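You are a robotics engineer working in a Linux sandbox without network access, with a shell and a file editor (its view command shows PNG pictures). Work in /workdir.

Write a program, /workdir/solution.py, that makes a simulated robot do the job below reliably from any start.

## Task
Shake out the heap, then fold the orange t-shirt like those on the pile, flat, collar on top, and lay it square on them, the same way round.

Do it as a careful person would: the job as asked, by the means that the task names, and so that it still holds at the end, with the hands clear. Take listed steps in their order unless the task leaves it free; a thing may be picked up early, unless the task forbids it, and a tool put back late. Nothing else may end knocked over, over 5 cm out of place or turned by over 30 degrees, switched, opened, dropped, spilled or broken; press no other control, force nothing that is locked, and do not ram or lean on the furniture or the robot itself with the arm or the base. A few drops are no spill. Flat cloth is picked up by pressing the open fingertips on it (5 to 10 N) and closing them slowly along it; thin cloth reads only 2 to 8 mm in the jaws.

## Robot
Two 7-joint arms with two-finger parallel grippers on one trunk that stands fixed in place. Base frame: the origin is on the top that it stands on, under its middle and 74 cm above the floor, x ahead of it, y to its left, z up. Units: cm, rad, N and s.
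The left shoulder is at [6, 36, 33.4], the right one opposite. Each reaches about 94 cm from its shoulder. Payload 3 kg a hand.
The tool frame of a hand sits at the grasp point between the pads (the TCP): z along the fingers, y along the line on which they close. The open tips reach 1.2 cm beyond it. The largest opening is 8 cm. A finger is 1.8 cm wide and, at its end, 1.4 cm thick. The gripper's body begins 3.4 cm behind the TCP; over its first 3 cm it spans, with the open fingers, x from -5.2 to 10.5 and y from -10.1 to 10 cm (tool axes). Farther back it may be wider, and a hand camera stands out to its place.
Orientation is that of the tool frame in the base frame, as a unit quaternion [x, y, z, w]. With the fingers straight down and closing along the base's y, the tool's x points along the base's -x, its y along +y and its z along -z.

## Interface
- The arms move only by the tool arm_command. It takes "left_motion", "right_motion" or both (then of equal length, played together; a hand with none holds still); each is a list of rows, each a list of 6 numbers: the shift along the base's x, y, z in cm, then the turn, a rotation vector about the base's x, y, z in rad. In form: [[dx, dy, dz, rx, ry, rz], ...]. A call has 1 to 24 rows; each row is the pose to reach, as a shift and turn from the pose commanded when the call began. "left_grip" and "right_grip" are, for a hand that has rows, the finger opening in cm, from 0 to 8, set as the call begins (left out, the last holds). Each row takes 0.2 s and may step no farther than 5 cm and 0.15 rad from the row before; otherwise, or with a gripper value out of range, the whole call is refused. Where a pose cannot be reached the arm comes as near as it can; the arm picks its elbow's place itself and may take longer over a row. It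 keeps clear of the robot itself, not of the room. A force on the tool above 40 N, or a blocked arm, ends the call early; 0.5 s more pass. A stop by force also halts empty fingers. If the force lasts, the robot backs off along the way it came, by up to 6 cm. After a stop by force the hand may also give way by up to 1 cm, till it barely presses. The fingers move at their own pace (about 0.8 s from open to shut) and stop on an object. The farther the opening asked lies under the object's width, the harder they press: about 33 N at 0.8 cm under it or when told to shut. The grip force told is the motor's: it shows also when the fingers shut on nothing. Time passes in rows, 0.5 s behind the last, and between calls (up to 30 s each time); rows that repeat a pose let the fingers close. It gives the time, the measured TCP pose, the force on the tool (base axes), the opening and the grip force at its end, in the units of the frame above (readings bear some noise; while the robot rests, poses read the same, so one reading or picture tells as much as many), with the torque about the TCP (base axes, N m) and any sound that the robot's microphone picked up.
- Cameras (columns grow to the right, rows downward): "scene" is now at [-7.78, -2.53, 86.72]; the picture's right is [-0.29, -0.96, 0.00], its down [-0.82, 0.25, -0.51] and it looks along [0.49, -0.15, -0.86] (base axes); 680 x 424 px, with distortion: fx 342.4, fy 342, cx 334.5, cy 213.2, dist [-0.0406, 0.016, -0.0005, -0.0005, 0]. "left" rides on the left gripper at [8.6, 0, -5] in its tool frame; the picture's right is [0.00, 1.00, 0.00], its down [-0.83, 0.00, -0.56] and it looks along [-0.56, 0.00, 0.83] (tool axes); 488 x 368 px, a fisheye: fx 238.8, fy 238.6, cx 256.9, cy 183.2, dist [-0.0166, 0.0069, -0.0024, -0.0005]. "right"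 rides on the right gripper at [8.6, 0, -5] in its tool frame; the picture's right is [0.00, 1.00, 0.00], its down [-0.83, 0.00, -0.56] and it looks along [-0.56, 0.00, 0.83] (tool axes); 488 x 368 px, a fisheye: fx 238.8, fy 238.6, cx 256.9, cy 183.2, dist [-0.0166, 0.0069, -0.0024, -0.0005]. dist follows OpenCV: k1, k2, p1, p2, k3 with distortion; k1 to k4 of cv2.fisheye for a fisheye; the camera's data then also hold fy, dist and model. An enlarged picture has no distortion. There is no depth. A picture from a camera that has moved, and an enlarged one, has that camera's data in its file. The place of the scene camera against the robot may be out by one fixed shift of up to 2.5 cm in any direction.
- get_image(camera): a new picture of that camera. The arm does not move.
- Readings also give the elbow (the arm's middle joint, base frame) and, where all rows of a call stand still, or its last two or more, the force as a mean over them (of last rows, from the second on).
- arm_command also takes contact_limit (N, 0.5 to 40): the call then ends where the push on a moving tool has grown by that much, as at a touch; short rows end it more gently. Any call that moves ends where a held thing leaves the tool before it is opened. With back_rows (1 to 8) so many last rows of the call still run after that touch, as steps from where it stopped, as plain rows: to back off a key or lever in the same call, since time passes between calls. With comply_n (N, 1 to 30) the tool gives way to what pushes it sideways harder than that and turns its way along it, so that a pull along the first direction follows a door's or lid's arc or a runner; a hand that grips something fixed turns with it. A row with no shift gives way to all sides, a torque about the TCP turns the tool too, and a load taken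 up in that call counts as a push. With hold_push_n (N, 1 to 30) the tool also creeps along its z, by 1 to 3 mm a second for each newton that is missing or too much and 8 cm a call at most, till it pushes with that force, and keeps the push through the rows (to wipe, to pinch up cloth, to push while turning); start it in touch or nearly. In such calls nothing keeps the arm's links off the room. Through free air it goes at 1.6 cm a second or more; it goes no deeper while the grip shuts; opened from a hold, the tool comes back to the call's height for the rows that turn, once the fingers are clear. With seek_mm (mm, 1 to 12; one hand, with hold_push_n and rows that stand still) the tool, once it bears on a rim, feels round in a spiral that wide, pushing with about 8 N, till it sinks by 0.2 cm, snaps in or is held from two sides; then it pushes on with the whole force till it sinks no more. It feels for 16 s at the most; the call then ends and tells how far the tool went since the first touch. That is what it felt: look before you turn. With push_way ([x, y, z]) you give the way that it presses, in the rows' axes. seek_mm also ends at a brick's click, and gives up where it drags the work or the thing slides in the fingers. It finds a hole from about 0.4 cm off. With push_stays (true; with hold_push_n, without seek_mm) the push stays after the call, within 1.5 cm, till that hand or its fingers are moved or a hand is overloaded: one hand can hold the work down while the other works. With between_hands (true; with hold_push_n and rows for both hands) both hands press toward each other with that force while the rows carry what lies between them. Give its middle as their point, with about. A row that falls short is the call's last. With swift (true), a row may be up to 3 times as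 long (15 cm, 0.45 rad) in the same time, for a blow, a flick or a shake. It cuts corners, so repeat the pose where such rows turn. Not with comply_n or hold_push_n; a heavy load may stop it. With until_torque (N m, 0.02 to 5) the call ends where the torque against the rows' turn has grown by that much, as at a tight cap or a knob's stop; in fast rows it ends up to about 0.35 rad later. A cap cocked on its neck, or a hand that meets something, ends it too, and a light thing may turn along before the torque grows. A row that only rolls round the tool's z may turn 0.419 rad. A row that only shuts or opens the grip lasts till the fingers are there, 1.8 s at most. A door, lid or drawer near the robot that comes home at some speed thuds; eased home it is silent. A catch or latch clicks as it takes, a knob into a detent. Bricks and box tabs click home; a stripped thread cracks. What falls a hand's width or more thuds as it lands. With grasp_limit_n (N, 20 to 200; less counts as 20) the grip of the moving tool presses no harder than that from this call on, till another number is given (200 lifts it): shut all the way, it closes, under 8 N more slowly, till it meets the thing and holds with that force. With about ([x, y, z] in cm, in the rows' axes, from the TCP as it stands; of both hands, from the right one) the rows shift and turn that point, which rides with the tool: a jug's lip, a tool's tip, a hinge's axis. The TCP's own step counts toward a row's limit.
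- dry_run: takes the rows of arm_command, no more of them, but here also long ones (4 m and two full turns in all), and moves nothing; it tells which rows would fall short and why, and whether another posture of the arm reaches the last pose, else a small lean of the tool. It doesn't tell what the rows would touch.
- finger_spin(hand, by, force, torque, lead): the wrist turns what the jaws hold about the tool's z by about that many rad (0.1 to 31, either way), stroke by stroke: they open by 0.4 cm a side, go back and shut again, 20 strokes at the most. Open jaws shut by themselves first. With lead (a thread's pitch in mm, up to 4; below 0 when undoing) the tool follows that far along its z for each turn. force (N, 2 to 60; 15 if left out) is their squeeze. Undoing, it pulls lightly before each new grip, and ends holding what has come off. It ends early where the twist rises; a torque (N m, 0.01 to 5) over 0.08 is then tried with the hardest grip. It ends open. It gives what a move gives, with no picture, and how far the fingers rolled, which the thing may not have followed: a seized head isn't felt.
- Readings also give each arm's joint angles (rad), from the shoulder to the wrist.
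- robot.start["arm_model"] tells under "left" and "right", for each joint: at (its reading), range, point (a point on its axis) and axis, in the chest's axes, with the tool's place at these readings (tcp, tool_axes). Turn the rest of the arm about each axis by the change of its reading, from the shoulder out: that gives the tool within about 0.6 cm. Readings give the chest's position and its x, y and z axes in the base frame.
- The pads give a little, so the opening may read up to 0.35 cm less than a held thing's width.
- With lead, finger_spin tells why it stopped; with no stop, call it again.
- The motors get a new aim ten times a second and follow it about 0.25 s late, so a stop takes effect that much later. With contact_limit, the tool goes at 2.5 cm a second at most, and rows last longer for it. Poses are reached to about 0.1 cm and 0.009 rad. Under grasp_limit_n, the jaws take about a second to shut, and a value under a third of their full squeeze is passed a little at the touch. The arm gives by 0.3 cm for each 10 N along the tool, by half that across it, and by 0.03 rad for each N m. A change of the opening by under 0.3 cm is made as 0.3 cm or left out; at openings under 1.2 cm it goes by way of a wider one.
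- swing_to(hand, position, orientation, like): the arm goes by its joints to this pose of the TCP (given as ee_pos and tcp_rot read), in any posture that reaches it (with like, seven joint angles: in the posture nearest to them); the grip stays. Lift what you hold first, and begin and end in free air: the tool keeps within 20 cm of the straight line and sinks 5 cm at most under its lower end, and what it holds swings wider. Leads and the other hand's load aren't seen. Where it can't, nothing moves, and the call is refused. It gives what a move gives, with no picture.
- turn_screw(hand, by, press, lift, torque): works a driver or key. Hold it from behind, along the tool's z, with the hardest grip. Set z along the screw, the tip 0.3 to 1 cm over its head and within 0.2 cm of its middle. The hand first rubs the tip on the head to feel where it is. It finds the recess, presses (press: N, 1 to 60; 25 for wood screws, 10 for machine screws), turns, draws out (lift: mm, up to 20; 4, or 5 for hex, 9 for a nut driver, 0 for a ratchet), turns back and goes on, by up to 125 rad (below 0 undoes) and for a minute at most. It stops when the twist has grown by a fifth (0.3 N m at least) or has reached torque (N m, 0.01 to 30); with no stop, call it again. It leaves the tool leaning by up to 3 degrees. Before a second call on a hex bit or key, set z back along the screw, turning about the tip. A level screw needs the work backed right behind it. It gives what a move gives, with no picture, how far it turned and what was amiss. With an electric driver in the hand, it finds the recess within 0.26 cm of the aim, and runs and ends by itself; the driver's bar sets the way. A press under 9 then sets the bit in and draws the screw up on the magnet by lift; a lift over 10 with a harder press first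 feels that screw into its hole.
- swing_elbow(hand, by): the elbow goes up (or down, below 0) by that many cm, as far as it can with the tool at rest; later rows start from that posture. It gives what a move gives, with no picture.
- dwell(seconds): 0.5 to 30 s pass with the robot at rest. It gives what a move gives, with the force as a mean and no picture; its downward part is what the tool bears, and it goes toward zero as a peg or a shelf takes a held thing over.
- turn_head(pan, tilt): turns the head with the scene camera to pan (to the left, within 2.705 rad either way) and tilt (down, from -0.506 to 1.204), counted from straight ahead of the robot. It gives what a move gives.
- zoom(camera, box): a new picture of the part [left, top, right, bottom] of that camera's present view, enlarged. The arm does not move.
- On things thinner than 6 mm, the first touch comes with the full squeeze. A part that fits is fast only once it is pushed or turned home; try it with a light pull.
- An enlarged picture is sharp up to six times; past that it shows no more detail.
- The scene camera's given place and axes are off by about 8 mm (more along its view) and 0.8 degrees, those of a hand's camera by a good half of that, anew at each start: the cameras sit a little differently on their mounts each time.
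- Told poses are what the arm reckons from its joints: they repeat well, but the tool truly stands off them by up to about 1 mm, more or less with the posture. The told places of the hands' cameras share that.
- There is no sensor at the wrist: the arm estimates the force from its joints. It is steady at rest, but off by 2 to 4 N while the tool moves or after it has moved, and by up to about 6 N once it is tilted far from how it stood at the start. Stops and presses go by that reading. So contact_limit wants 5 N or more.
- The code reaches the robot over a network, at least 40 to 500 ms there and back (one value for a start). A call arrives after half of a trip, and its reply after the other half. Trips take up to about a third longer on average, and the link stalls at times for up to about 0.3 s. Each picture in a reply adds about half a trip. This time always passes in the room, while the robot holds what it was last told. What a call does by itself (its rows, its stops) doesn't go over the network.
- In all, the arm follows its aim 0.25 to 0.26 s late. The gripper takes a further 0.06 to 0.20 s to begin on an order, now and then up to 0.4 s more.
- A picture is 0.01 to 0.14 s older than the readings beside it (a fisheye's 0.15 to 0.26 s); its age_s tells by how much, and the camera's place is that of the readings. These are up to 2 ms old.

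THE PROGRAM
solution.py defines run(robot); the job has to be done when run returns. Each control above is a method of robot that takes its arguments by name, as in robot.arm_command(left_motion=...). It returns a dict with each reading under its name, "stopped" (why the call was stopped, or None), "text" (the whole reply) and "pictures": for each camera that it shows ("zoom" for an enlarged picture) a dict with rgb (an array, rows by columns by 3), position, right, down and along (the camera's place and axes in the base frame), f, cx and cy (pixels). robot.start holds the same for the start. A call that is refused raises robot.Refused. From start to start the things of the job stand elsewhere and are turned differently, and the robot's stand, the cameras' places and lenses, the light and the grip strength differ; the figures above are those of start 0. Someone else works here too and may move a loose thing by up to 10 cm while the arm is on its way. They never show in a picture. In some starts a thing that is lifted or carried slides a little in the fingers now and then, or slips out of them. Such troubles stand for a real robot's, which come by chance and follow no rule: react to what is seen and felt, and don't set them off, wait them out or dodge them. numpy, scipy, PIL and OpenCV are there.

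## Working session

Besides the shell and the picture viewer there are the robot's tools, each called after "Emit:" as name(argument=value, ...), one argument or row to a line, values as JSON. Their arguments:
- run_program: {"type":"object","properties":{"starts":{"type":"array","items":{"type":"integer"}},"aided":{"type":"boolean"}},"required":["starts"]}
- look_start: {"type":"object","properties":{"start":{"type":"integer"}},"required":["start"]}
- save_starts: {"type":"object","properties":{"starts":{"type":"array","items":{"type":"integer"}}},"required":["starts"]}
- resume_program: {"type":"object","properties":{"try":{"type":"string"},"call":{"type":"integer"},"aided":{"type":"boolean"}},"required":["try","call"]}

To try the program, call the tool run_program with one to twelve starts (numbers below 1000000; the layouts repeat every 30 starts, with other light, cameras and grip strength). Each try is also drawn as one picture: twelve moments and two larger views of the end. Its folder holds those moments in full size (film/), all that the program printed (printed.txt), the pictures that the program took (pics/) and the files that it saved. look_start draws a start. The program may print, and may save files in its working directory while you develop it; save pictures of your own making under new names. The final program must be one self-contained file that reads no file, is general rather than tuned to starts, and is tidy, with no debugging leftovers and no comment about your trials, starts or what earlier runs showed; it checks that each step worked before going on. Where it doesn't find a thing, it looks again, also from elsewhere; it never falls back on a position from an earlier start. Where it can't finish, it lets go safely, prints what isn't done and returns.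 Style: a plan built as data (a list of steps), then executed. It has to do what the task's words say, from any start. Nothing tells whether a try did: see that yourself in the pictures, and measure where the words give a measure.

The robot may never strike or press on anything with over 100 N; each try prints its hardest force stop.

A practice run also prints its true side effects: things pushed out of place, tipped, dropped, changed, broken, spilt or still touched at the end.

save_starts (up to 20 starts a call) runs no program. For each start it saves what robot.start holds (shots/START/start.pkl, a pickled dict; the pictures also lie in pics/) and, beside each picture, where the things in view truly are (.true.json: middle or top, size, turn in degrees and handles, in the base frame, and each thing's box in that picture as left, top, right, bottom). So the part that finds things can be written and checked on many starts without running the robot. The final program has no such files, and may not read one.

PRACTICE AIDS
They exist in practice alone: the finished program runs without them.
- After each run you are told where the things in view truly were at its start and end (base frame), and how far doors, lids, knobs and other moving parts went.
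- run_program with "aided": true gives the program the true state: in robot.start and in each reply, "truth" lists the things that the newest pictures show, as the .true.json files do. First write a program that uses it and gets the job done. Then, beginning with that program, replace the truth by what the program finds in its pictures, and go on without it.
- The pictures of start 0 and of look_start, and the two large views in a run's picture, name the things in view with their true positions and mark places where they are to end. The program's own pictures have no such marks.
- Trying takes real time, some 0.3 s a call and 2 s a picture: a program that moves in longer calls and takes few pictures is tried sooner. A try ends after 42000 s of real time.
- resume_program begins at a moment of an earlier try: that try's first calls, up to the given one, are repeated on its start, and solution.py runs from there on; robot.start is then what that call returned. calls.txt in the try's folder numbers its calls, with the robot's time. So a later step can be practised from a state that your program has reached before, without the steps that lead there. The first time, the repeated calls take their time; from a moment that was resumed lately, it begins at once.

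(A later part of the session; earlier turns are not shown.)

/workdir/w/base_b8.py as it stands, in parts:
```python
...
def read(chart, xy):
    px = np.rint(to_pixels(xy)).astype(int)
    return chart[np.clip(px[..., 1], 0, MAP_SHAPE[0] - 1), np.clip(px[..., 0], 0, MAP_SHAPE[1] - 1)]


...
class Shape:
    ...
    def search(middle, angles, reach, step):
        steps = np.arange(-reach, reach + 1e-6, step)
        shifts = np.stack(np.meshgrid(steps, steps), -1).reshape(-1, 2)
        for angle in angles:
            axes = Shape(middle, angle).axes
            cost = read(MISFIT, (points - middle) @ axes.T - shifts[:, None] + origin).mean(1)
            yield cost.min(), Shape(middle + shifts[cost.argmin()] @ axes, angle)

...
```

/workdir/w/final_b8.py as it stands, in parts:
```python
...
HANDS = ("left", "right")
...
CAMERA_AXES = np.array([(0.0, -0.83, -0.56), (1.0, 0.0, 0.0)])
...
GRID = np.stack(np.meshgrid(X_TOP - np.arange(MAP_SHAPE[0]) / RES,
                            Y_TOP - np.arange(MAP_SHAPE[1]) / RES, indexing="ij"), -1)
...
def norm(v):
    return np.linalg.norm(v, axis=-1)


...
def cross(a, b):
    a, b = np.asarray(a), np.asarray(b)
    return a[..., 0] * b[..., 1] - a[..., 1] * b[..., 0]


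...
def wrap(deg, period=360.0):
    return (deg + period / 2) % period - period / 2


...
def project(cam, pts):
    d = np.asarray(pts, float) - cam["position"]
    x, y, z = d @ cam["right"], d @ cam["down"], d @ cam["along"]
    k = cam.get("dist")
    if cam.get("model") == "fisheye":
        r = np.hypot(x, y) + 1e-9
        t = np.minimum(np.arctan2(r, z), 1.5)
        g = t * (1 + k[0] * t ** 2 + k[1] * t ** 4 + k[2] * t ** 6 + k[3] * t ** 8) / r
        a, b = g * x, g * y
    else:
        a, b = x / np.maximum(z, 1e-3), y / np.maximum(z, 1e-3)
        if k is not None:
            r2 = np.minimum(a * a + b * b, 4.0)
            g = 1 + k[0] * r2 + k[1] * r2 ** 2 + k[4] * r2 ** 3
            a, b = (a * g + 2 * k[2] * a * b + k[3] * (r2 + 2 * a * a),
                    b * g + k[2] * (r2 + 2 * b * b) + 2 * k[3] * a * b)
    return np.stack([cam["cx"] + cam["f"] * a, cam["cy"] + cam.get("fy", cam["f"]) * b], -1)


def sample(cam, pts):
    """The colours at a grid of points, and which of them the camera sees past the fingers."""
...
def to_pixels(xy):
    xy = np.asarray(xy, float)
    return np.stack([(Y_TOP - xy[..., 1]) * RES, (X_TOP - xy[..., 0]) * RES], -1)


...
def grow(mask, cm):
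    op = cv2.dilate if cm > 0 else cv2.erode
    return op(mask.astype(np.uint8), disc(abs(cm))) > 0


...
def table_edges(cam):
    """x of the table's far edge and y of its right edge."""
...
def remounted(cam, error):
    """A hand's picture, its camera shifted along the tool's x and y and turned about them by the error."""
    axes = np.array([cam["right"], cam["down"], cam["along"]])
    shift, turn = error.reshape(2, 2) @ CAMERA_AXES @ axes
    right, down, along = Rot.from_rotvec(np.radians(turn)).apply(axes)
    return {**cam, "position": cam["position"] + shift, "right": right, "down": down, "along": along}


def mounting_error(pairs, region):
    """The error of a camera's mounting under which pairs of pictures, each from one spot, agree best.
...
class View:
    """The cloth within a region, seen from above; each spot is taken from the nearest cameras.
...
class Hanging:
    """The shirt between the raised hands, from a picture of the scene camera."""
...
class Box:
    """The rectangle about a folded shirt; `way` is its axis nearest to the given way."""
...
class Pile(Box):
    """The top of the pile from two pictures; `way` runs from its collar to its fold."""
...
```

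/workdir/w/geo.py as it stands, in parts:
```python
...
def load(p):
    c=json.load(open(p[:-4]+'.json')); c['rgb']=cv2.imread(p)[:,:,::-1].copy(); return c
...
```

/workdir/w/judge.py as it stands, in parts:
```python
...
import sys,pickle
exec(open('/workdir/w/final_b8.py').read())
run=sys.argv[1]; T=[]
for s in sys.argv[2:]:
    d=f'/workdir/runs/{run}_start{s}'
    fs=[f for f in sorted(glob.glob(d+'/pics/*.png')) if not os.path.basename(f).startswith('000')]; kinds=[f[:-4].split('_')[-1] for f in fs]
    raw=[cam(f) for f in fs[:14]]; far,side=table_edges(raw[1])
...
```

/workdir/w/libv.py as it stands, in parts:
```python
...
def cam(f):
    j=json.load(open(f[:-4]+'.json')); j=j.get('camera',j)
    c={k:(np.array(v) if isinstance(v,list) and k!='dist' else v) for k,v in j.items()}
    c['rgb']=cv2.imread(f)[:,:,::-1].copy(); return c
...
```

View /tmp/a.png

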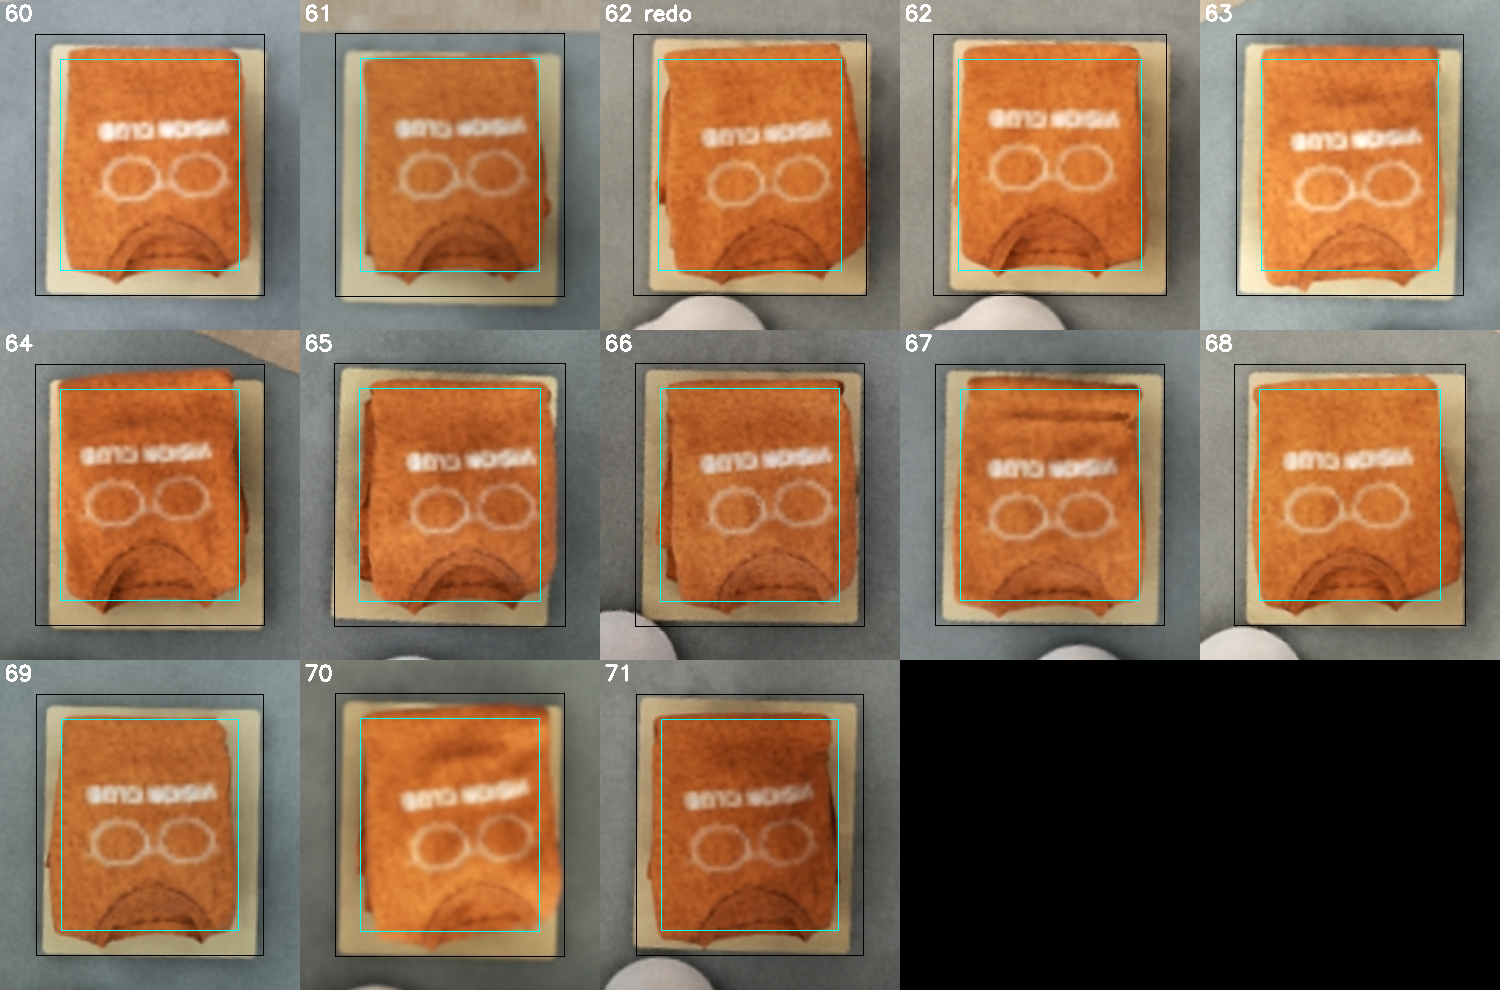

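```bash
cd /workdir; python3 - <<'E'
import json,glob
seen=0
for f in sorted(glob.glob('shots/*/pics/*.true.json'))+sorted(glob.glob('shots/*/*.true.json')):
    j=json.load(open(f)); L=j if isinstance(j,list) else j.get('things',j)
    for t in L:
        if 'folded' in t['name'] or 'board' in t['name']:
            if seen<6: print(f,{k:v for k,v in t.items() if k!='box'})
            seen+=1
E
diff <(sed -n '/def fold_in_half/,/def over/p;/def lay_on_pile/,/def check_stack/p' w/job_b5.py) <(sed -n '/def fold_in_half/,/def over/p;/def lay_on_pile/,/def check_stack/p' w/job_b6.py)
for r in 019 020 022; do for d in runs/${r}_start*; do grep -h "^MEASURE\|^pile\|^DONE" $d/log.txt | grep -B4 ^DONE | head -5 | awk -v d=${d#runs/} '/MEASURE strip/{s=$(NF-6)} /MEASURE/{for(i=1;i<=NF;i++) if($i=="x") v[$2]=$(i+1)} /^pile/{for(i=1;i<=NF;i++) if($i=="x") p[n++]=$(i+1)} END{if(n) printf "%s strip %s packet %s pile %s stack %s\n",d,v["strip"],v["packet"],p[0],p[1]}'; done; done
```

```text
6c6
<         rope = min(box.length, LENGTH) - (self.pile.length + 1.2) - 3.7
---
>         rope = box.length - self.pile.length - 5.3
27c27
<             return tight(pile.middle + s * pile.way, pile.z + z, goal, -lean * pile.way)
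---
>             return tight(pile.middle + s * pile.way - 0.3 * pile.across, pile.z + z, goal, -lean * pile.way)
29c29
<         edge = pile.length / 2
---
>         edge = box.length / 2 + 0.3
32c32
<             s = inside - edge
---
>             s = inside - pile.length / 2
019_start30 strip 42.6 packet 22.7 pile 22.5 stack 23.6
019_start31 strip 42.3 packet 21.1 pile 21.5 stack 22.6
019_start32 strip 43.2 packet 22.3 pile 21.4 stack 22.5
019_start33 strip 40.6 packet 24.2 pile 21.6 stack 24.1
019_start34 strip 42.2 packet 20.9 pile 21.4 stack 22.3
019_start35 strip 43.7 packet 22.8 pile 21.6 stack 22.5
019_start54 strip 42.8 packet 22.1 pile 21.5 stack 22.5
019_start55 strip 41.0 packet 20.9 pile 21.6 stack 21.8
019_start56 strip 42.1 packet 21.5 pile 21.3 stack 22.6
019_start57 strip 42.9 packet 24.3 pile 22.5 stack 24.9
019_start58 strip 42.5 packet 21.9 pile 21.4 stack 22.3
019_start59 strip 43.2 packet 22.8 pile 21.7 stack 22.9
020_start36 strip 43.3 packet 22.2 pile 21.1 stack 21.8
020_start37 strip 44.2 packet 21.7 pile 21.0 stack 20.7
020_start38 strip 43.5 packet 22.0 pile 21.1 stack 21.8
020_start39 strip 42.9 packet 21.3 pile 21.5 stack 22.3
020_start40 strip 43.8 packet 21.5 pile 21.1 stack 21.0
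020_start42 strip 43.0 packet 21.8 pile 21.2 stack 21.9
020_start43 strip 42.9 packet 22.3 pile 21.3 stack 22.6
020_start44 strip 42.9 packet 20.1 pile 21.1 stack 21.2
020_start45 strip 43.3 packet 22.0 pile 21.1 stack 21.6
020_start46 strip 41.9 packet 21.1 pile 20.9 stack 22.7
020_start47 strip 42.6 packet 22.6 pile 20.9 stack 22.4
022_start24 strip 43.0 packet 21.5 pile 21.0 stack 21.7
022_start25 strip 42.7 packet 23.0 pile 20.9 stack 22.5
022_start26 strip 43.0 packet 21.6 pile 21.3 stack 21.7
022_start27 strip 43.0 packet 22.2 pile 21.3 stack 23.2
022_start28 strip 43.1 packet 22.5 pile 21.2 stack 23.2
022_start29 strip 42.4 packet 20.7 pile 21.0 stack 21.5
022_start49 strip 42.8 packet 22.8 pile 21.1 stack 23.1
022_start50 strip 42.9 packet 21.6 pile 21.1 stack 21.4
022_start51 strip 42.9 packet 22.2 pile 21.2 stack 22.6
022_start52 strip 43.1 packet 22.1 pile 21.2 stack 22.6
022_start53 strip 42.9 packet 23.1 pile 21.0 stack 23.7
```

```bash
cd /workdir; ls shots | head -40 | tr '\n' ' '; find shots start0 -name "*.true.json" | head -3; grep -rl "folded" --include=*.json shots start0 runs 2>/dev/null | head -3; grep -rh "folded" --include=log.txt runs/00* 2>/dev/null | grep -v "folded?" | head -2 | cut -c1-900
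```

```text
0 1 10 11 12 13 14 15 16 17 18 19 2 20 21 22 23 24 25 26 27 28 29 3 4 5 6 7 8 9 shots/3/pics/000_scene.true.json
shots/3/pics/000_right.true.json
shots/3/pics/000_left.true.json
```

```bash
cd /workdir; ls runs/023_start60 | head; sed -n 60,66p runs/023_start60/calls.txt | cut -c1-250; grep -h -i "stop" runs/023_start{60,63,67,71}/calls.txt | head -12 | cut -c1-300; grep -h "stopped in row" runs/02[02]*/log.txt runs/01[89]*/log.txt | grep -v contact_limit | sed 's/.*stopped in/stopped in/' | cut -c1-330
```

```text
calls.txt
film
film.png
pics
printed.txt
solution.py
60 109.2 s arm_command
61 110.8 s swing_to
62 111.2 s get_image
63 112.7 s arm_command
64 114.0 s arm_command
65 115.9 s arm_command
66 119.2 s arm_command
stopped in row 1 (right hand): the force on the tool passed its limit at 47 N (the readings are from after the stop); the commanded pose is now the measured one
stopped in row 1 (right hand): the force on the tool passed its limit at 57 N (the readings are from after the stop); the commanded pose is now the measured one
stopped in row 1 (left hand): the force on the tool passed its limit at 49 N (the readings are from after the stop); the commanded pose is now the measured one
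stopped in row 16 (left hand): the arm was blocked (arm near the other arm); the commanded pose is now the measured one
stopped in row 16 (left hand): the arm was blocked (arm near the other arm); the commanded pose is now the measured one
stopped in row 2 (left hand): the arm was blocked (arm near the other arm); the commanded pose is now the measured one
stopped in row 2 (left hand): the arm was blocked (arm near the other arm); the commanded pose is now the measured one
stopped in row 3 (right hand): the force on the tool passed its limit at 53 N (the readings are from after the stop); the commanded pose is now the measured one
stopped in row 2 (left hand): the arm was blocked (arm near the other arm); the commanded pose is now the measured one
stopped in row 2 (left hand): the arm was blocked (arm near the other arm); the commanded pose is now the measured one
stopped in row 1 (right hand): the force on the tool passed its limit at 49 N (the readings are from after the stop); the commanded pose is now the measured one
stopped in row 1 (right hand): the force on the tool passed its limit at 49 N (the readings are from after the stop); the commanded pose is now the measured one
stopped in row 17 (left hand): the arm was blocked (arm near the other arm); the commanded pose is now the measured one
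stopped in row 17 (left hand): the arm was blocked (arm near the other arm); the commanded pose is now the measured one
stopped in row 1 (right hand): the force on the tool passed its limit at 49 N (the readings are from after the stop); the commanded pose is now the measured one
stopped in row 1 (left hand): the arm was blocked (upper arm on something outside); the commanded pose is now the measured one
stopped in row 1 (left hand): the arm was blocked (upper arm on something outside); the commanded pose is now the measured one
stopped in row 1 (left hand): the arm was blocked; the commanded pose is now the measured one
stopped in row 1 (left hand): the arm was blocked; the commanded pose is now the measured one
stopped in row 1 (left hand): the arm was blocked (upper arm on something outside); the commanded pose is now the measured one
stopped in row 1 (left hand): the arm was blocked (arm near the other arm); the commanded pose is now the measured one
stopped in row 1 (left hand): the arm was blocked (arm near the other arm); the commanded pose is now the measured one
```

```bash
cd /workdir; python3 - <<'E'
import glob,re,numpy as np
R=[]
for d in sorted(glob.glob('runs/01[789]_start*')+glob.glob('runs/02[02]_start*')):
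    try: L=open(d+'/log.txt').read().split('\n')
    except: continue
    for i,l in enumerate(L):
        if not l.startswith('  t=') or 'hold_push_n' not in l or 'grip' not in l: continue
        for h,name in(('l','left'),('r','right')):
            if "'%s_grip'"%name not in l: continue
            m=re.search(h+r' \((\S+) (\S+) (\S+)\) w(\S+) F\((\S+) (\S+) (\S+)\) e\S+ q\((.*?)\)',l)
            if not m: continue
            q=[float(x) for x in m.group(8).split()]
            if len(q)<7: continue
            st='(%s hand): the force'%name in l
            p=next((x for x in L[i:i+4] if x.startswith('PINCH')),'')
            mm=re.search(r"'%s': \(\[.*?\], (\S+), (\S+), (\S+),"%name,p)
            R.append((q[5],q[4],q[6],st,float(m.group(3)),float(mm.group(3)) if mm else 0,q[3]))
            if st: print(d[5:],name,m.group(1),m.group(2),m.group(3),q,mm and mm.groups(),re.search(r'limit at (\d+)',l).group(1))
R=np.array(R); print(len(R))
for v in np.unique(R[:,0]): 
    k=R[:,0]==v; print('%.1f n=%d stops=%d'%(v,k.sum(),R[k,3].sum()),end=' | ')
E
```

```text
017_start7 right 39.2 -25.7 1.5 [0.3, 0.3, 0.0, 2.8, 0.1, 0.0, -1.6] ('2.2', '107', '0') 53
018_start20 right 40.5 -29.0 1.5 [0.3, 0.3, -0.0, 2.8, 0.5, 0.0, -2.9] ('1.9', '158', '0') 49
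018_start20 right 37.7 -38.4 1.5 [-0.0, 0.3, 0.0, 2.9, 0.2, -0.1, -1.4] ('2.1', '68', '0') 49
018_start23 right 30.1 -19.5 1.4 [0.6, 0.3, 0.1, 3.0, 0.2, -0.1, -2.4] ('1.9', '159', '0') 49
020_start41 right 43.6 -20.1 1.5 [0.4, 0.4, -0.0, 2.6, 0.0, 0.1, -1.8] ('2.1', '125', '0') 47
020_start41 right 42.6 -31.4 1.6 [-0.1, 0.3, 0.1, 2.7, -0.3, 0.2, -0.0] ('1.3', '20', '-6') 57
022_start51 left 27.8 9.7 1.5 [0.7, 0.3, 0.1, 2.8, -0.1, 0.2, 0.1] ('2.1', '-45', '-8') 49
1197
-0.1 n=15 stops=2 | -0.0 n=52 stops=2 | 0.1 n=135 stops=1 | 0.2 n=311 stops=2 | 0.3 n=287 stops=0 | 0.4 n=170 stops=0 | 0.5 n=77 stops=0 | 0.6 n=85 stops=0 | 0.7 n=47 stops=0 | 0.8 n=12 stops=0 | 0.9 n=4 stops=0 | 1.0 n=2 stops=0 | 
```

```bash
cd /workdir/w; cat > seq2.py <<'E'
from libv import *
import sys
exec(open('/workdir/w/final_b8.py').read())
run=sys.argv[1]; T=[]
for a in sys.argv[2:]:
    s,lo,hi=(a.split(':')+['0','99'])[:3]
    d=f'/workdir/runs/{run}_start{s}'
    fs=[f for f in sorted(glob.glob(d+'/pics/*.png')) if not os.path.basename(f).startswith('000')]; kinds=[f[:-4].split('_')[-1] for f in fs]
    cs=[cam(f) for f in fs]; far,side=table_edges(cs[1]); region=(GRID[...,0]<far+.3)&(GRID[...,0]>10)&(GRID[...,1]>side+.3)&(GRID[...,1]<20)
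    cols=[]
    for i in range(14,len(fs)-1):
        if kinds[i:i+2]==['left','right'] and abs(cs[i]['position'][2]-47)<1 and abs(cs[i+1]['position'][2]-47)<1:
            cols.append(dict(v=View(cs[i:i+2],region),n=os.path.basename(fs[i])[:3],g=[],z=None,i=i))
        elif cols and kinds[i]=='zoom': cols[-1]['z']=cs[i]
        elif cols and kinds[i] in HANDS and cs[i]['position'][2]<27:
            c=cs[i]; A=np.array([c['right'],c['down'],c['along']]); x,y=CAMERA_AXES@A; z=np.cross(x,y)
            cols[-1]['g'].append((kinds[i],(c['position']-8.6*x+5*z)[:2]))
    for k,c in list(enumerate(cols))[int(lo):int(hi)]:
        im=c['v'].rgb[:,:,::-1].copy()
        for h,p in c['g']: cv2.circle(im,tuple(int(v) for v in to_pixels(p)),4,(255,255,255) if h=='left' else (0,0,0),-1)
        im=cv2.resize(im[30:240,165:435],(190,148),interpolation=cv2.INTER_AREA)
        f=cv2.resize(sample(c['z'],Hanging.SPOTS)[0][:,:,::-1],(190,130),interpolation=cv2.INTER_AREA) if c['z'] else np.zeros((130,190,3),np.uint8)
        t=np.vstack([im,f]); cv2.putText(t,'%s:%d %s'%(s,k,c['n']),(3,14),0,0.5,(0,0,0),2); T.append(t)
    T+=[T[0]*0]*(-len(T)%10)
cv2.imwrite('/tmp/a.png',np.vstack([np.hstack(T[i:i+10]) for i in range(0,len(T),10)]))
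E
python3 seq2.py 023 60 71
```

```text
(no output)
```

View /tmp/a.png

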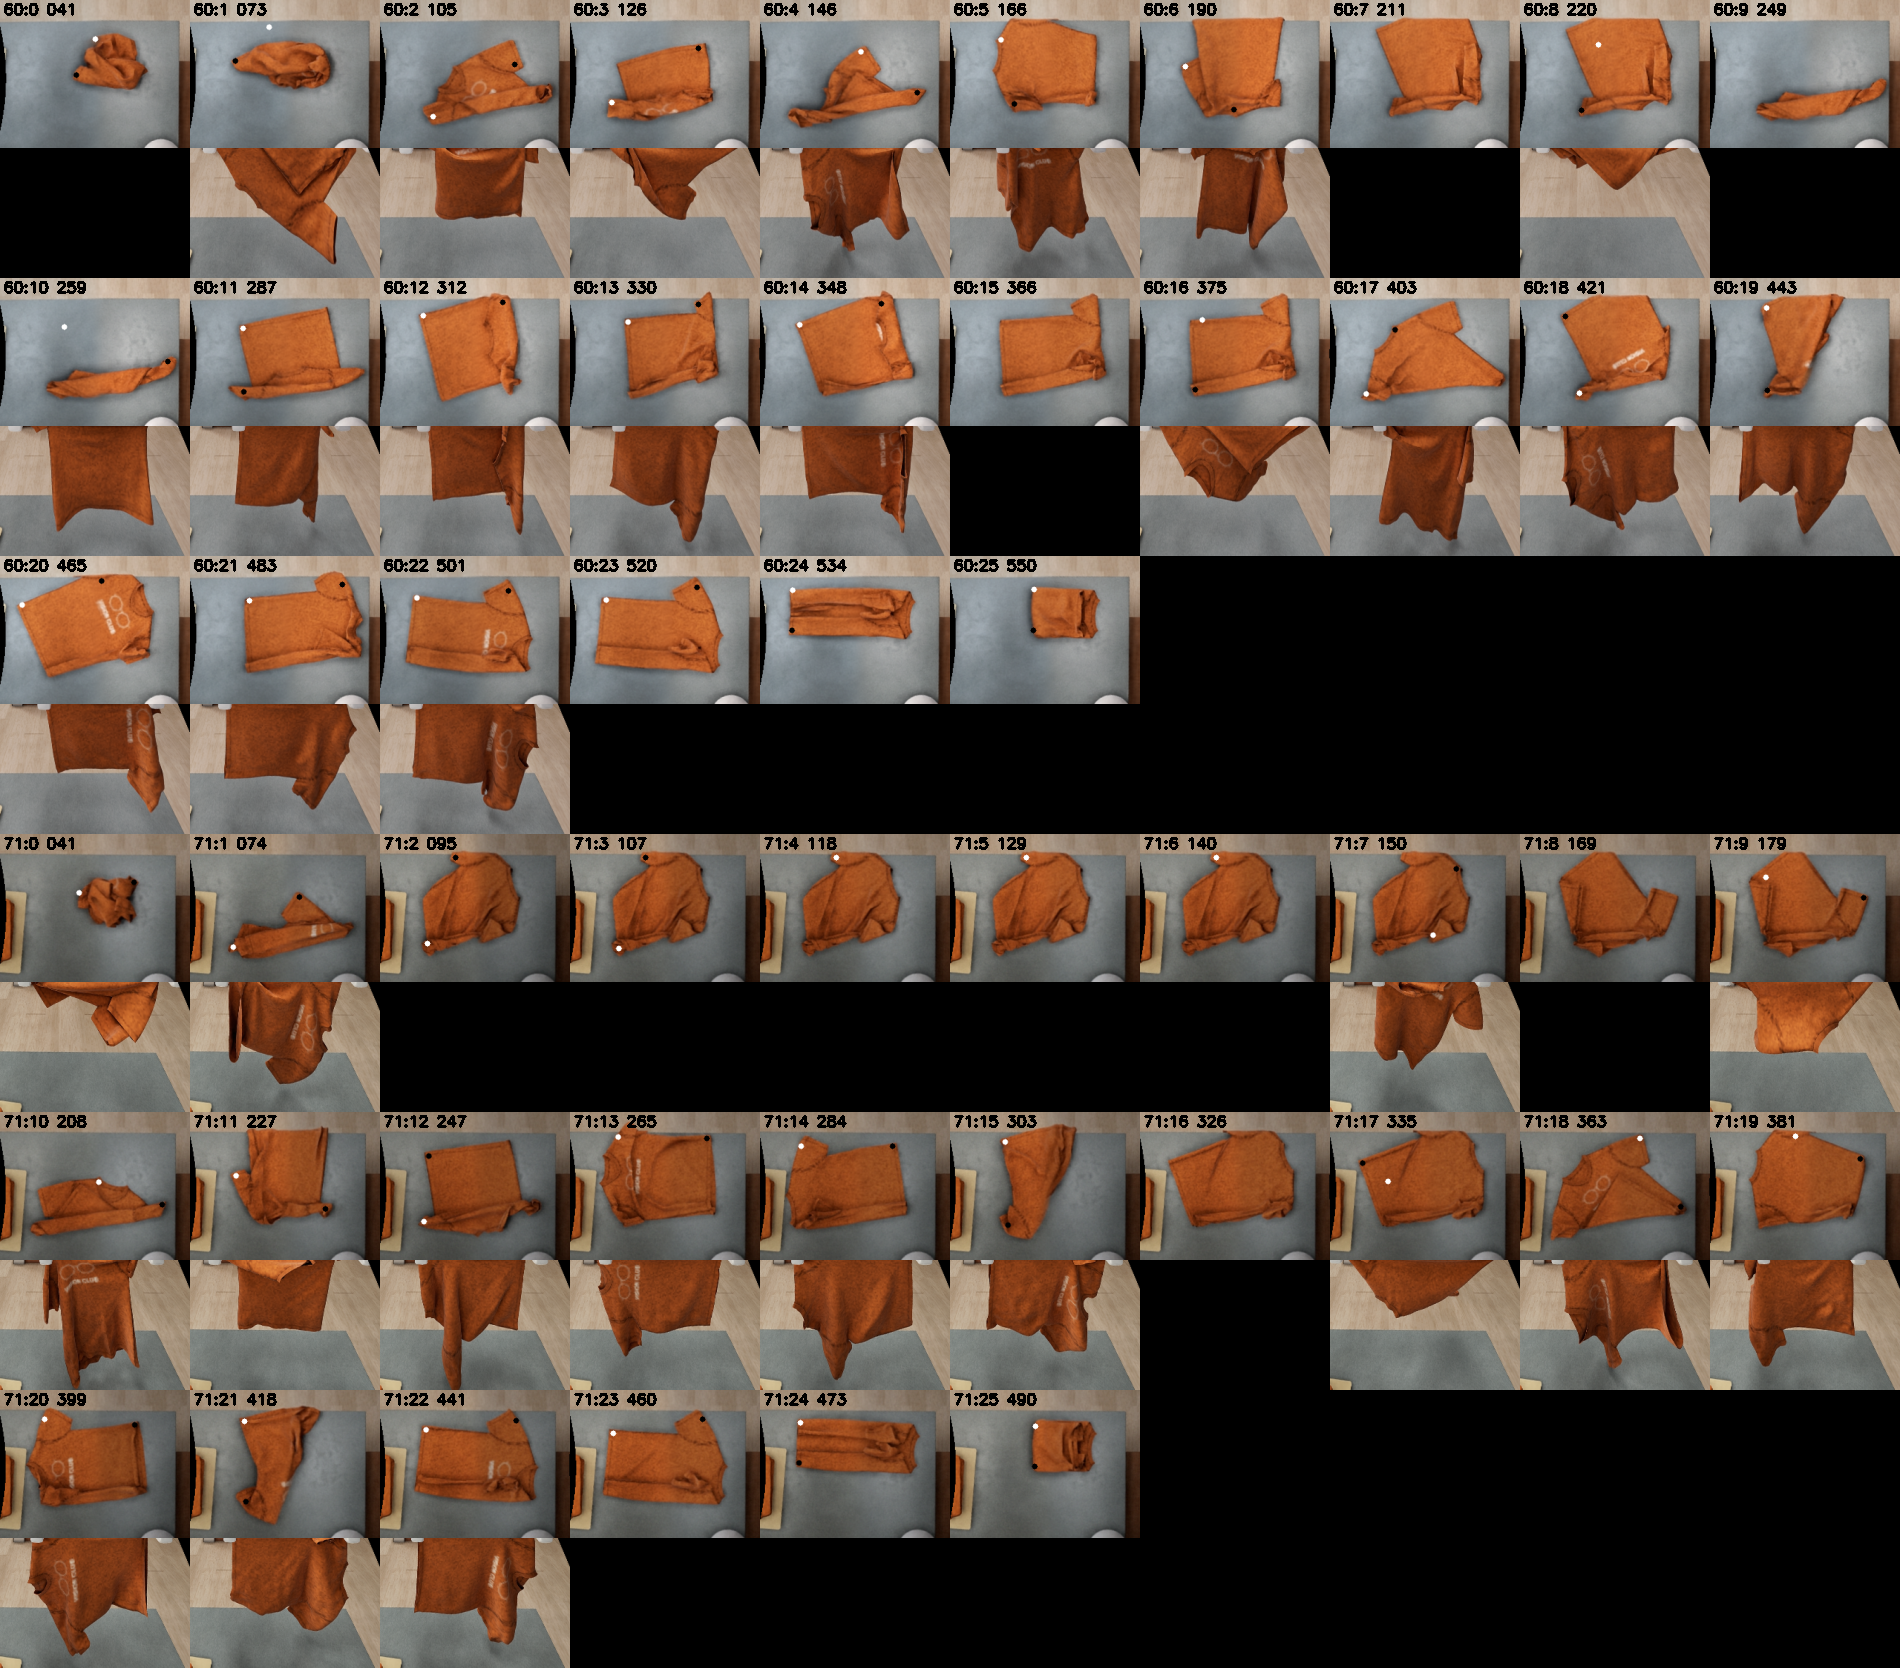

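```bash
cd /workdir/w; python3 seq2.py 023 62 67
```

```text
(no output)
```

View /tmp/a.png

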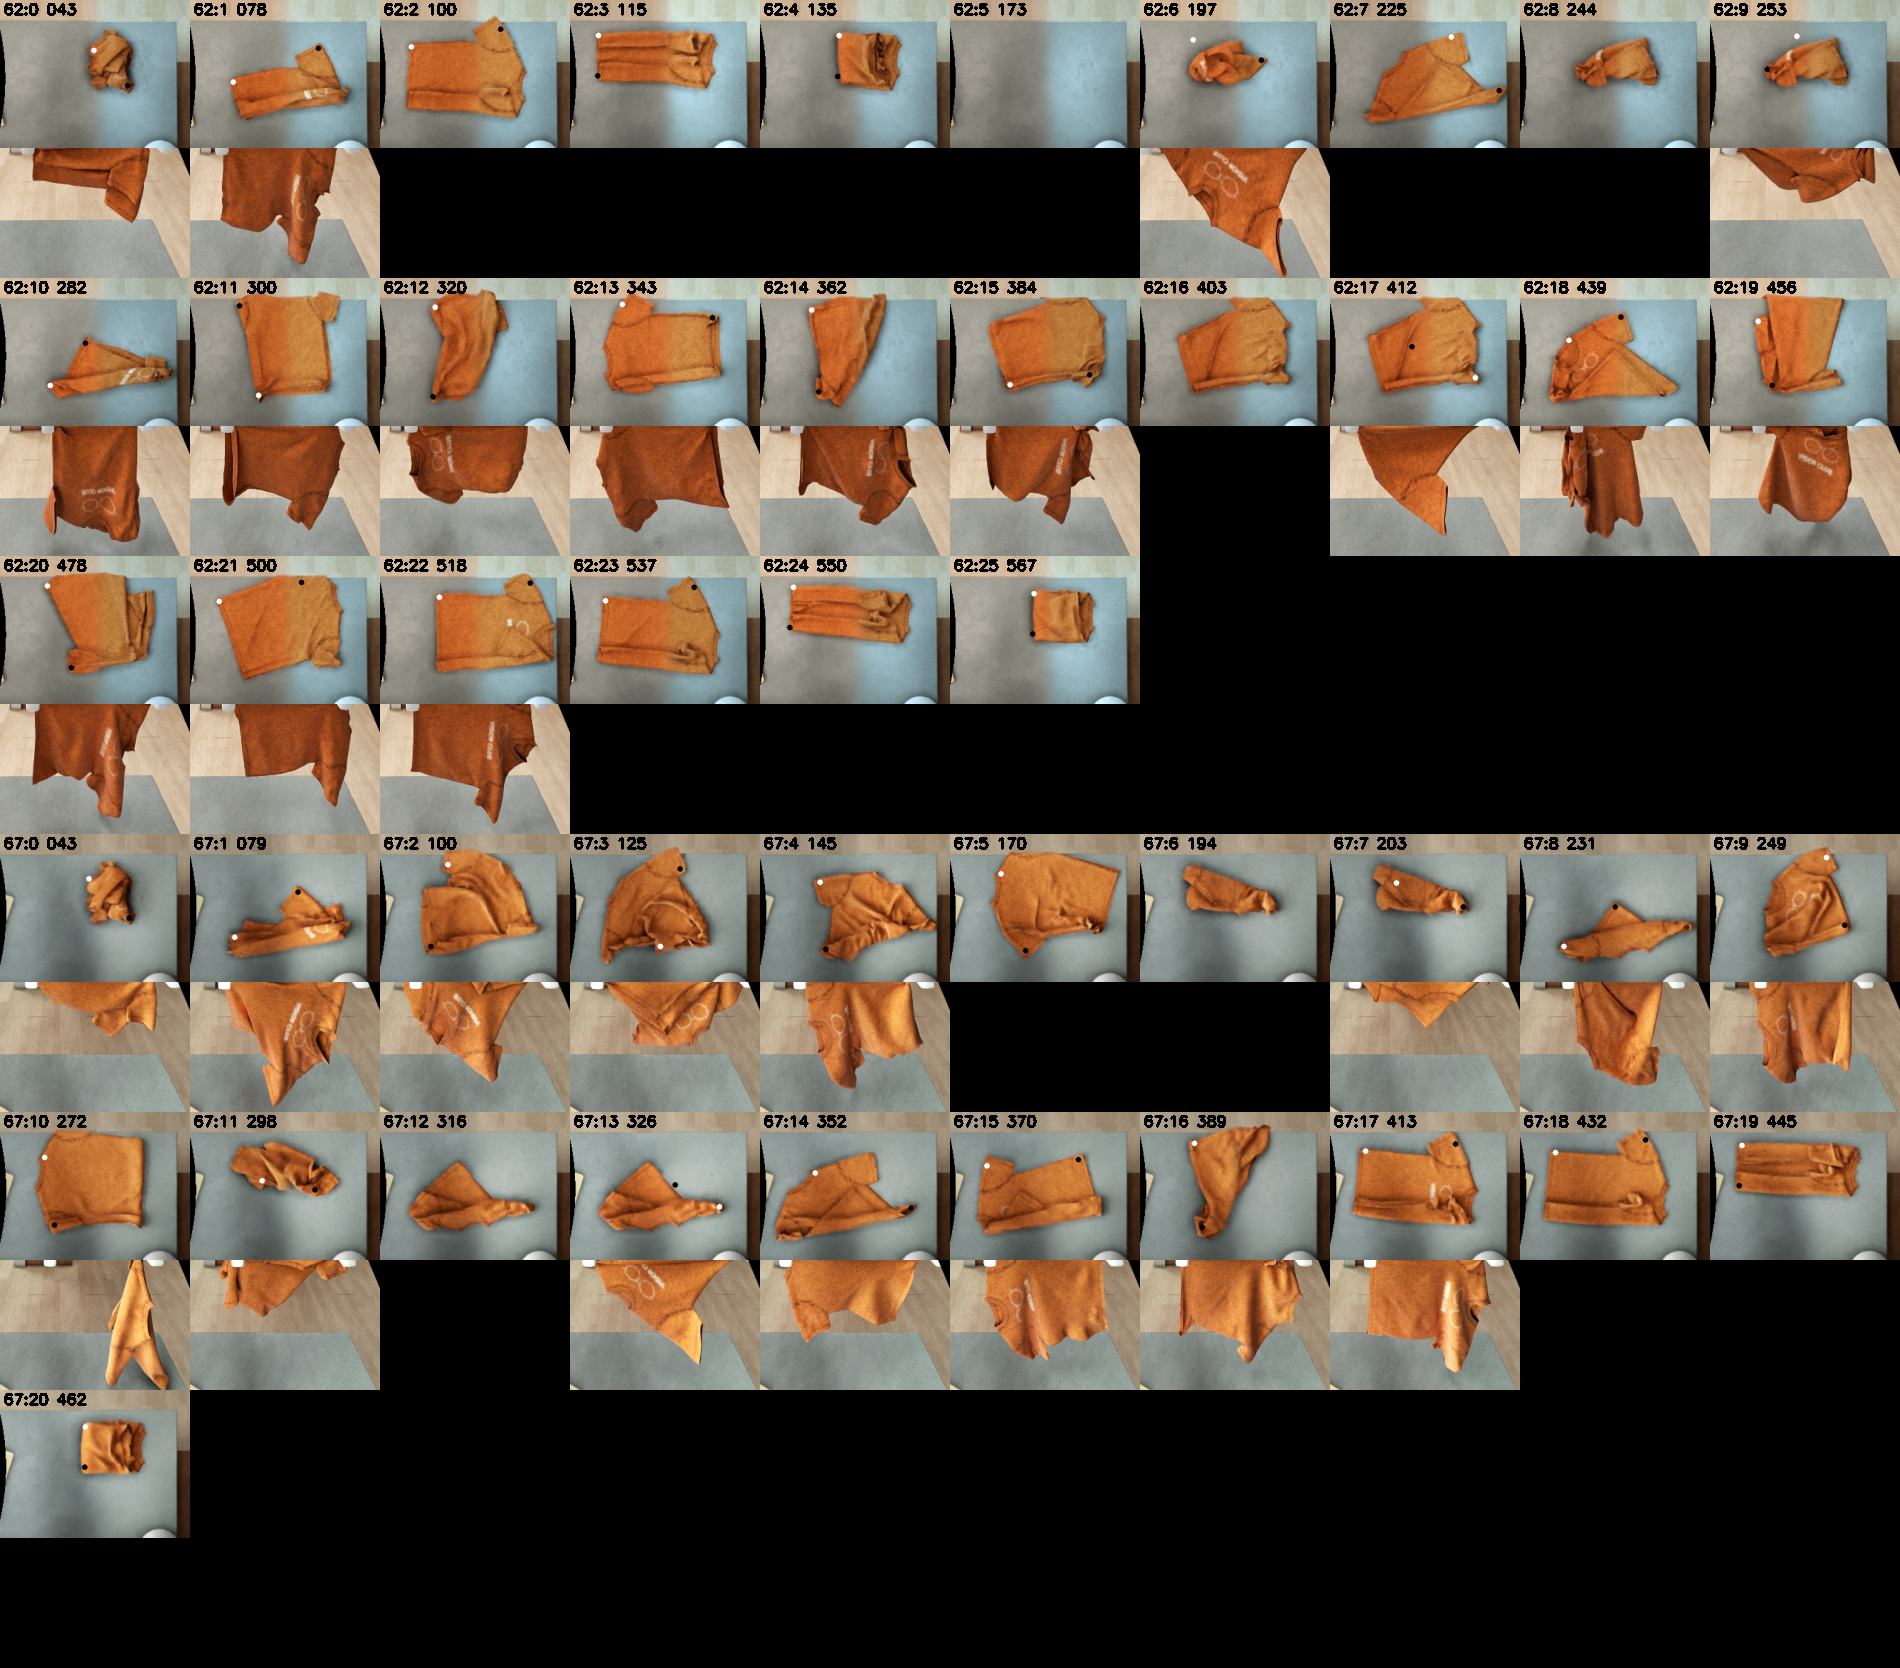

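```bash
cd /workdir/w; cat > t45.py <<'E'
from libv import *
import sys,pickle
exec(open('/workdir/w/final_b8.py').read())
T=[];OUT=[]
for a in sys.argv[1:]:
    run,s=a.split(':')
    d=f'/workdir/runs/{run}_start{s}'
    fs=[f for f in sorted(glob.glob(d+'/pics/*.png')) if not os.path.basename(f).startswith('000')]
    raw=[cam(f) for f in fs[:14]]; far,side=table_edges(raw[1])
    fs=[f for f in fs if f[:-4].split('_')[-1] in HANDS]; kinds=[f[:-4].split('_')[-1] for f in fs]
    region=(GRID[...,0]<far+.3)&(GRID[...,0]>10)&(GRID[...,1]>side+.3)&(GRID[...,1]<14); heap=View(raw[2:4],region).centre
    err={h:mounting_error([raw[i:i+2],raw[i+2:i+4]],grow(region,-2)&(norm(GRID-heap)<20)) for h,i in(('left',4),('right',8))}
    def C(f):
        c=cam(f); h=f[:-4].split('_')[-1]
        return remounted(c,err[h][0]) if h in err else c
    for i in range(10,len(fs)-1):
        if kinds[i-4:i+2]==['left','left','left','right','left','left'] and cam(fs[i-2])['position'][2]<25 and cam(fs[i])['position'][2]>35:
            p0=Pile([C(f) for f in fs[i-4:i-2]],(1,12)); p1=Pile([C(f) for f in fs[i:i+2]],(p0.z+2,p0.z+5))
            pc=[C(f) for f in fs[i-6:i-4]]; sc=[C(f) for f in fs[i-10:i-8]]
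            pk=View(pc,region,1.2); b=Box(pk,np.array([0,-1.])); st=View(sc,region,.7); sb=Box(st,np.array([0,-1.]))
            def warp(v,box,c,w,h):
                U,V=np.meshgrid(np.arange(-w,w,.125),np.arange(-h,h,.125)); xy=c+U[...,None]*box.way+V[...,None]*box.across*np.sign(-box.across[0])
                px=to_pixels(xy).astype(np.float32); return cv2.remap(v.rgb,px[...,0],px[...,1],cv2.INTER_CUBIC)[:,:,::-1].copy()
            A=warp(st,sb,sb.middle,23,12); cen=b.middle+sb.across*((sb.middle-b.middle)@sb.across)*0; B=warp(pk,sb,cen,13,12)
            own=(pk.points-b.middle)@b.axes.T
            def ext(o,lo,hi): k=(o[:,1]>lo)&(o[:,1]<hi); return np.percentile(o[k,0],[1,99])
            so=(st.points-sb.middle)@sb.axes.T
            m=(p1.view.marks-p0.middle)@p0.axes.T
            # collar tips on the strip
            L=so[:,1].max(); tips=so[so[:,1]>L-3.5]
            print(s,'strip %.1f ang %.0f hem'%(sb.width,sb.angle),ext(so,-20,-17).round(1),'mid',ext(so,-3,2).round(1),'top',ext(so,14,18).round(1),'| packet %.1f dang %+.1f fold'%(b.width,b.angle-sb.angle),ext(own,-10,-6).round(1),'col',ext(own,5,8).round(1),'| print %+.1f turn %+.0f'%(np.percentile(m[:,0],[2,98]).mean(),wrap(p1.angle-p0.angle)))
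            U,V=np.meshgrid(np.arange(-12,12,.125),np.arange(-13,13,.125)); 
            U,V=np.meshgrid(np.arange(-13.5,13.5,.125),np.arange(-12,12,.125)); xy=p0.middle-U[...,None]*p0.way+V[...,None]*p0.across
            S=sample(C(fs[i]),np.dstack([xy,np.full(U.shape,p1.z-.5)]))[0][:,:,::-1].copy()
            w,l=p0.size/2; cv2.rectangle(S,(int(108-8*l),int(96-8*w)),(int(108+8*l),int(96+8*w)),(255,255,0),1)
            t=np.hstack([A,B,S]); cv2.putText(t,s,(4,16),0,.6,(255,255,255),2); T.append(t)
T+=[T[0]*0]*(-len(T)%2)
cv2.imwrite('/tmp/a.png',np.vstack([np.hstack(T[i:i+2]) for i in range(0,len(T),2)]))
E
python3 t45.py 023:62 023:65 023:66 023:68 023:70 022:27 022:51 022:52 022:53 023:60 023:61 023:63 023:64 023:69 023:71
```

```text
62 strip 18.2 ang -91 hem [-7.9  9. ] mid [-9.1  8.6] top [-9.3  9.8] | packet 18.7 dang -0.7 fold [-9.1  8.9] col [-9.2  9.8] | print +1.6 turn +4
62 strip 17.4 ang -95 hem [-7.7  8.1] mid [-8.8  8.6] top [-8.6  8.8] | packet 17.7 dang +2.6 fold [-8.8  8.9] col [-8.5  8.7] | print +0.4 turn +1
65 strip 17.9 ang -93 hem [-7.7  8.1] mid [-8.9  8.9] top [-8.8  9.3] | packet 18.4 dang -0.1 fold [-9.4  9. ] col [-8.8  9.1] | print +2.1 turn +0
66 strip 18.0 ang -94 hem [-8.4  8.5] mid [-9.3  8.9] top [-8.5  9.3] | packet 18.4 dang -0.5 fold [-9.5  8.9] col [-8.6  9.3] | print +1.7 turn +2
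68 strip 18.5 ang -91 hem [-8.   8.5] mid [-9.1  9.1] top [-9.5  9.7] | packet 18.8 dang +3.7 fold [-8.9  9.3] col [-9.5  9.6] | print -0.3 turn +5
70 strip 18.9 ang -93 hem [-8.9  9. ] mid [-9.5  9.4] top [-9.2  9.1] | packet 18.8 dang +3.9 fold [-9.7  9.6] col [-9.   9.2] | print +1.4 turn +4
27 strip 18.1 ang -95 hem [-8.2  8.5] mid [-9.2  9. ] top [-9.1  9.2] | packet 18.4 dang +2.0 fold [-9.4  8.9] col [-9.   9.2] | print +1.9 turn +2
51 strip 16.8 ang -93 hem [-8.1  8.3] mid [-8.4  8.4] top [-8.1  8. ] | packet 16.9 dang +3.7 fold [-8.8  8.5] col [-7.8  8.4] | print +2.4 turn +2
52 strip 18.1 ang -94 hem [-8.7  8.8] mid [-9.1  8.9] top [-8.9  9.2] | packet 18.3 dang +3.0 fold [-9.3  9.2] col [-8.7  9.1] | print +1.1 turn +3
53 strip 17.8 ang -93 hem [-7.9  8.4] mid [-9.1  9. ] top [-8.7  8.8] | packet 18.0 dang -0.1 fold [-9.2  9.1] col [-8.5  8.8] | print +1.1 turn +4
60 strip 16.7 ang -92 hem [-7.6  8.2] mid [-8.6  7.9] top [-8.2  8.5] | packet 17.2 dang +0.5 fold [-8.8  8.5] col [-8.2  8.5] | print +1.3 turn +1
61 strip 16.7 ang -95 hem [-7.7  7.9] mid [-8.5  8.3] top [-8.1  8.3] | packet 16.9 dang +1.4 fold [-8.7  8.5] col [-8.   8.1] | print +0.9 turn +1
63 strip 16.8 ang -90 hem [-7.4  7.7] mid [-8.5  8.5] top [-8.3  8.5] | packet 17.2 dang +2.0 fold [-8.7  8.6] col [-8.4  8.4] | print +0.6 turn +1
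64 strip 17.9 ang -94 hem [-8.3  8.6] mid [-9.   8.8] top [-9.  9.] | packet 18.1 dang +2.9 fold [-8.9  9. ] col [-8.9  8.8] | print -0.5 turn +3
69 strip 17.5 ang -93 hem [-8.3  8.4] mid [-8.7  8.8] top [-8.6  8.5] | packet 17.5 dang +5.0 fold [-8.3  8.7] col [-8.5  8.7] | print +0.2 turn -0
71 strip 17.9 ang -92 hem [-8.5  8.5] mid [-8.9  9. ] top [-8.7  8.6] | packet 17.9 dang +2.2 fold [-8.7  9.3] col [-8.5  8.5] | print -0.3 turn +1
```

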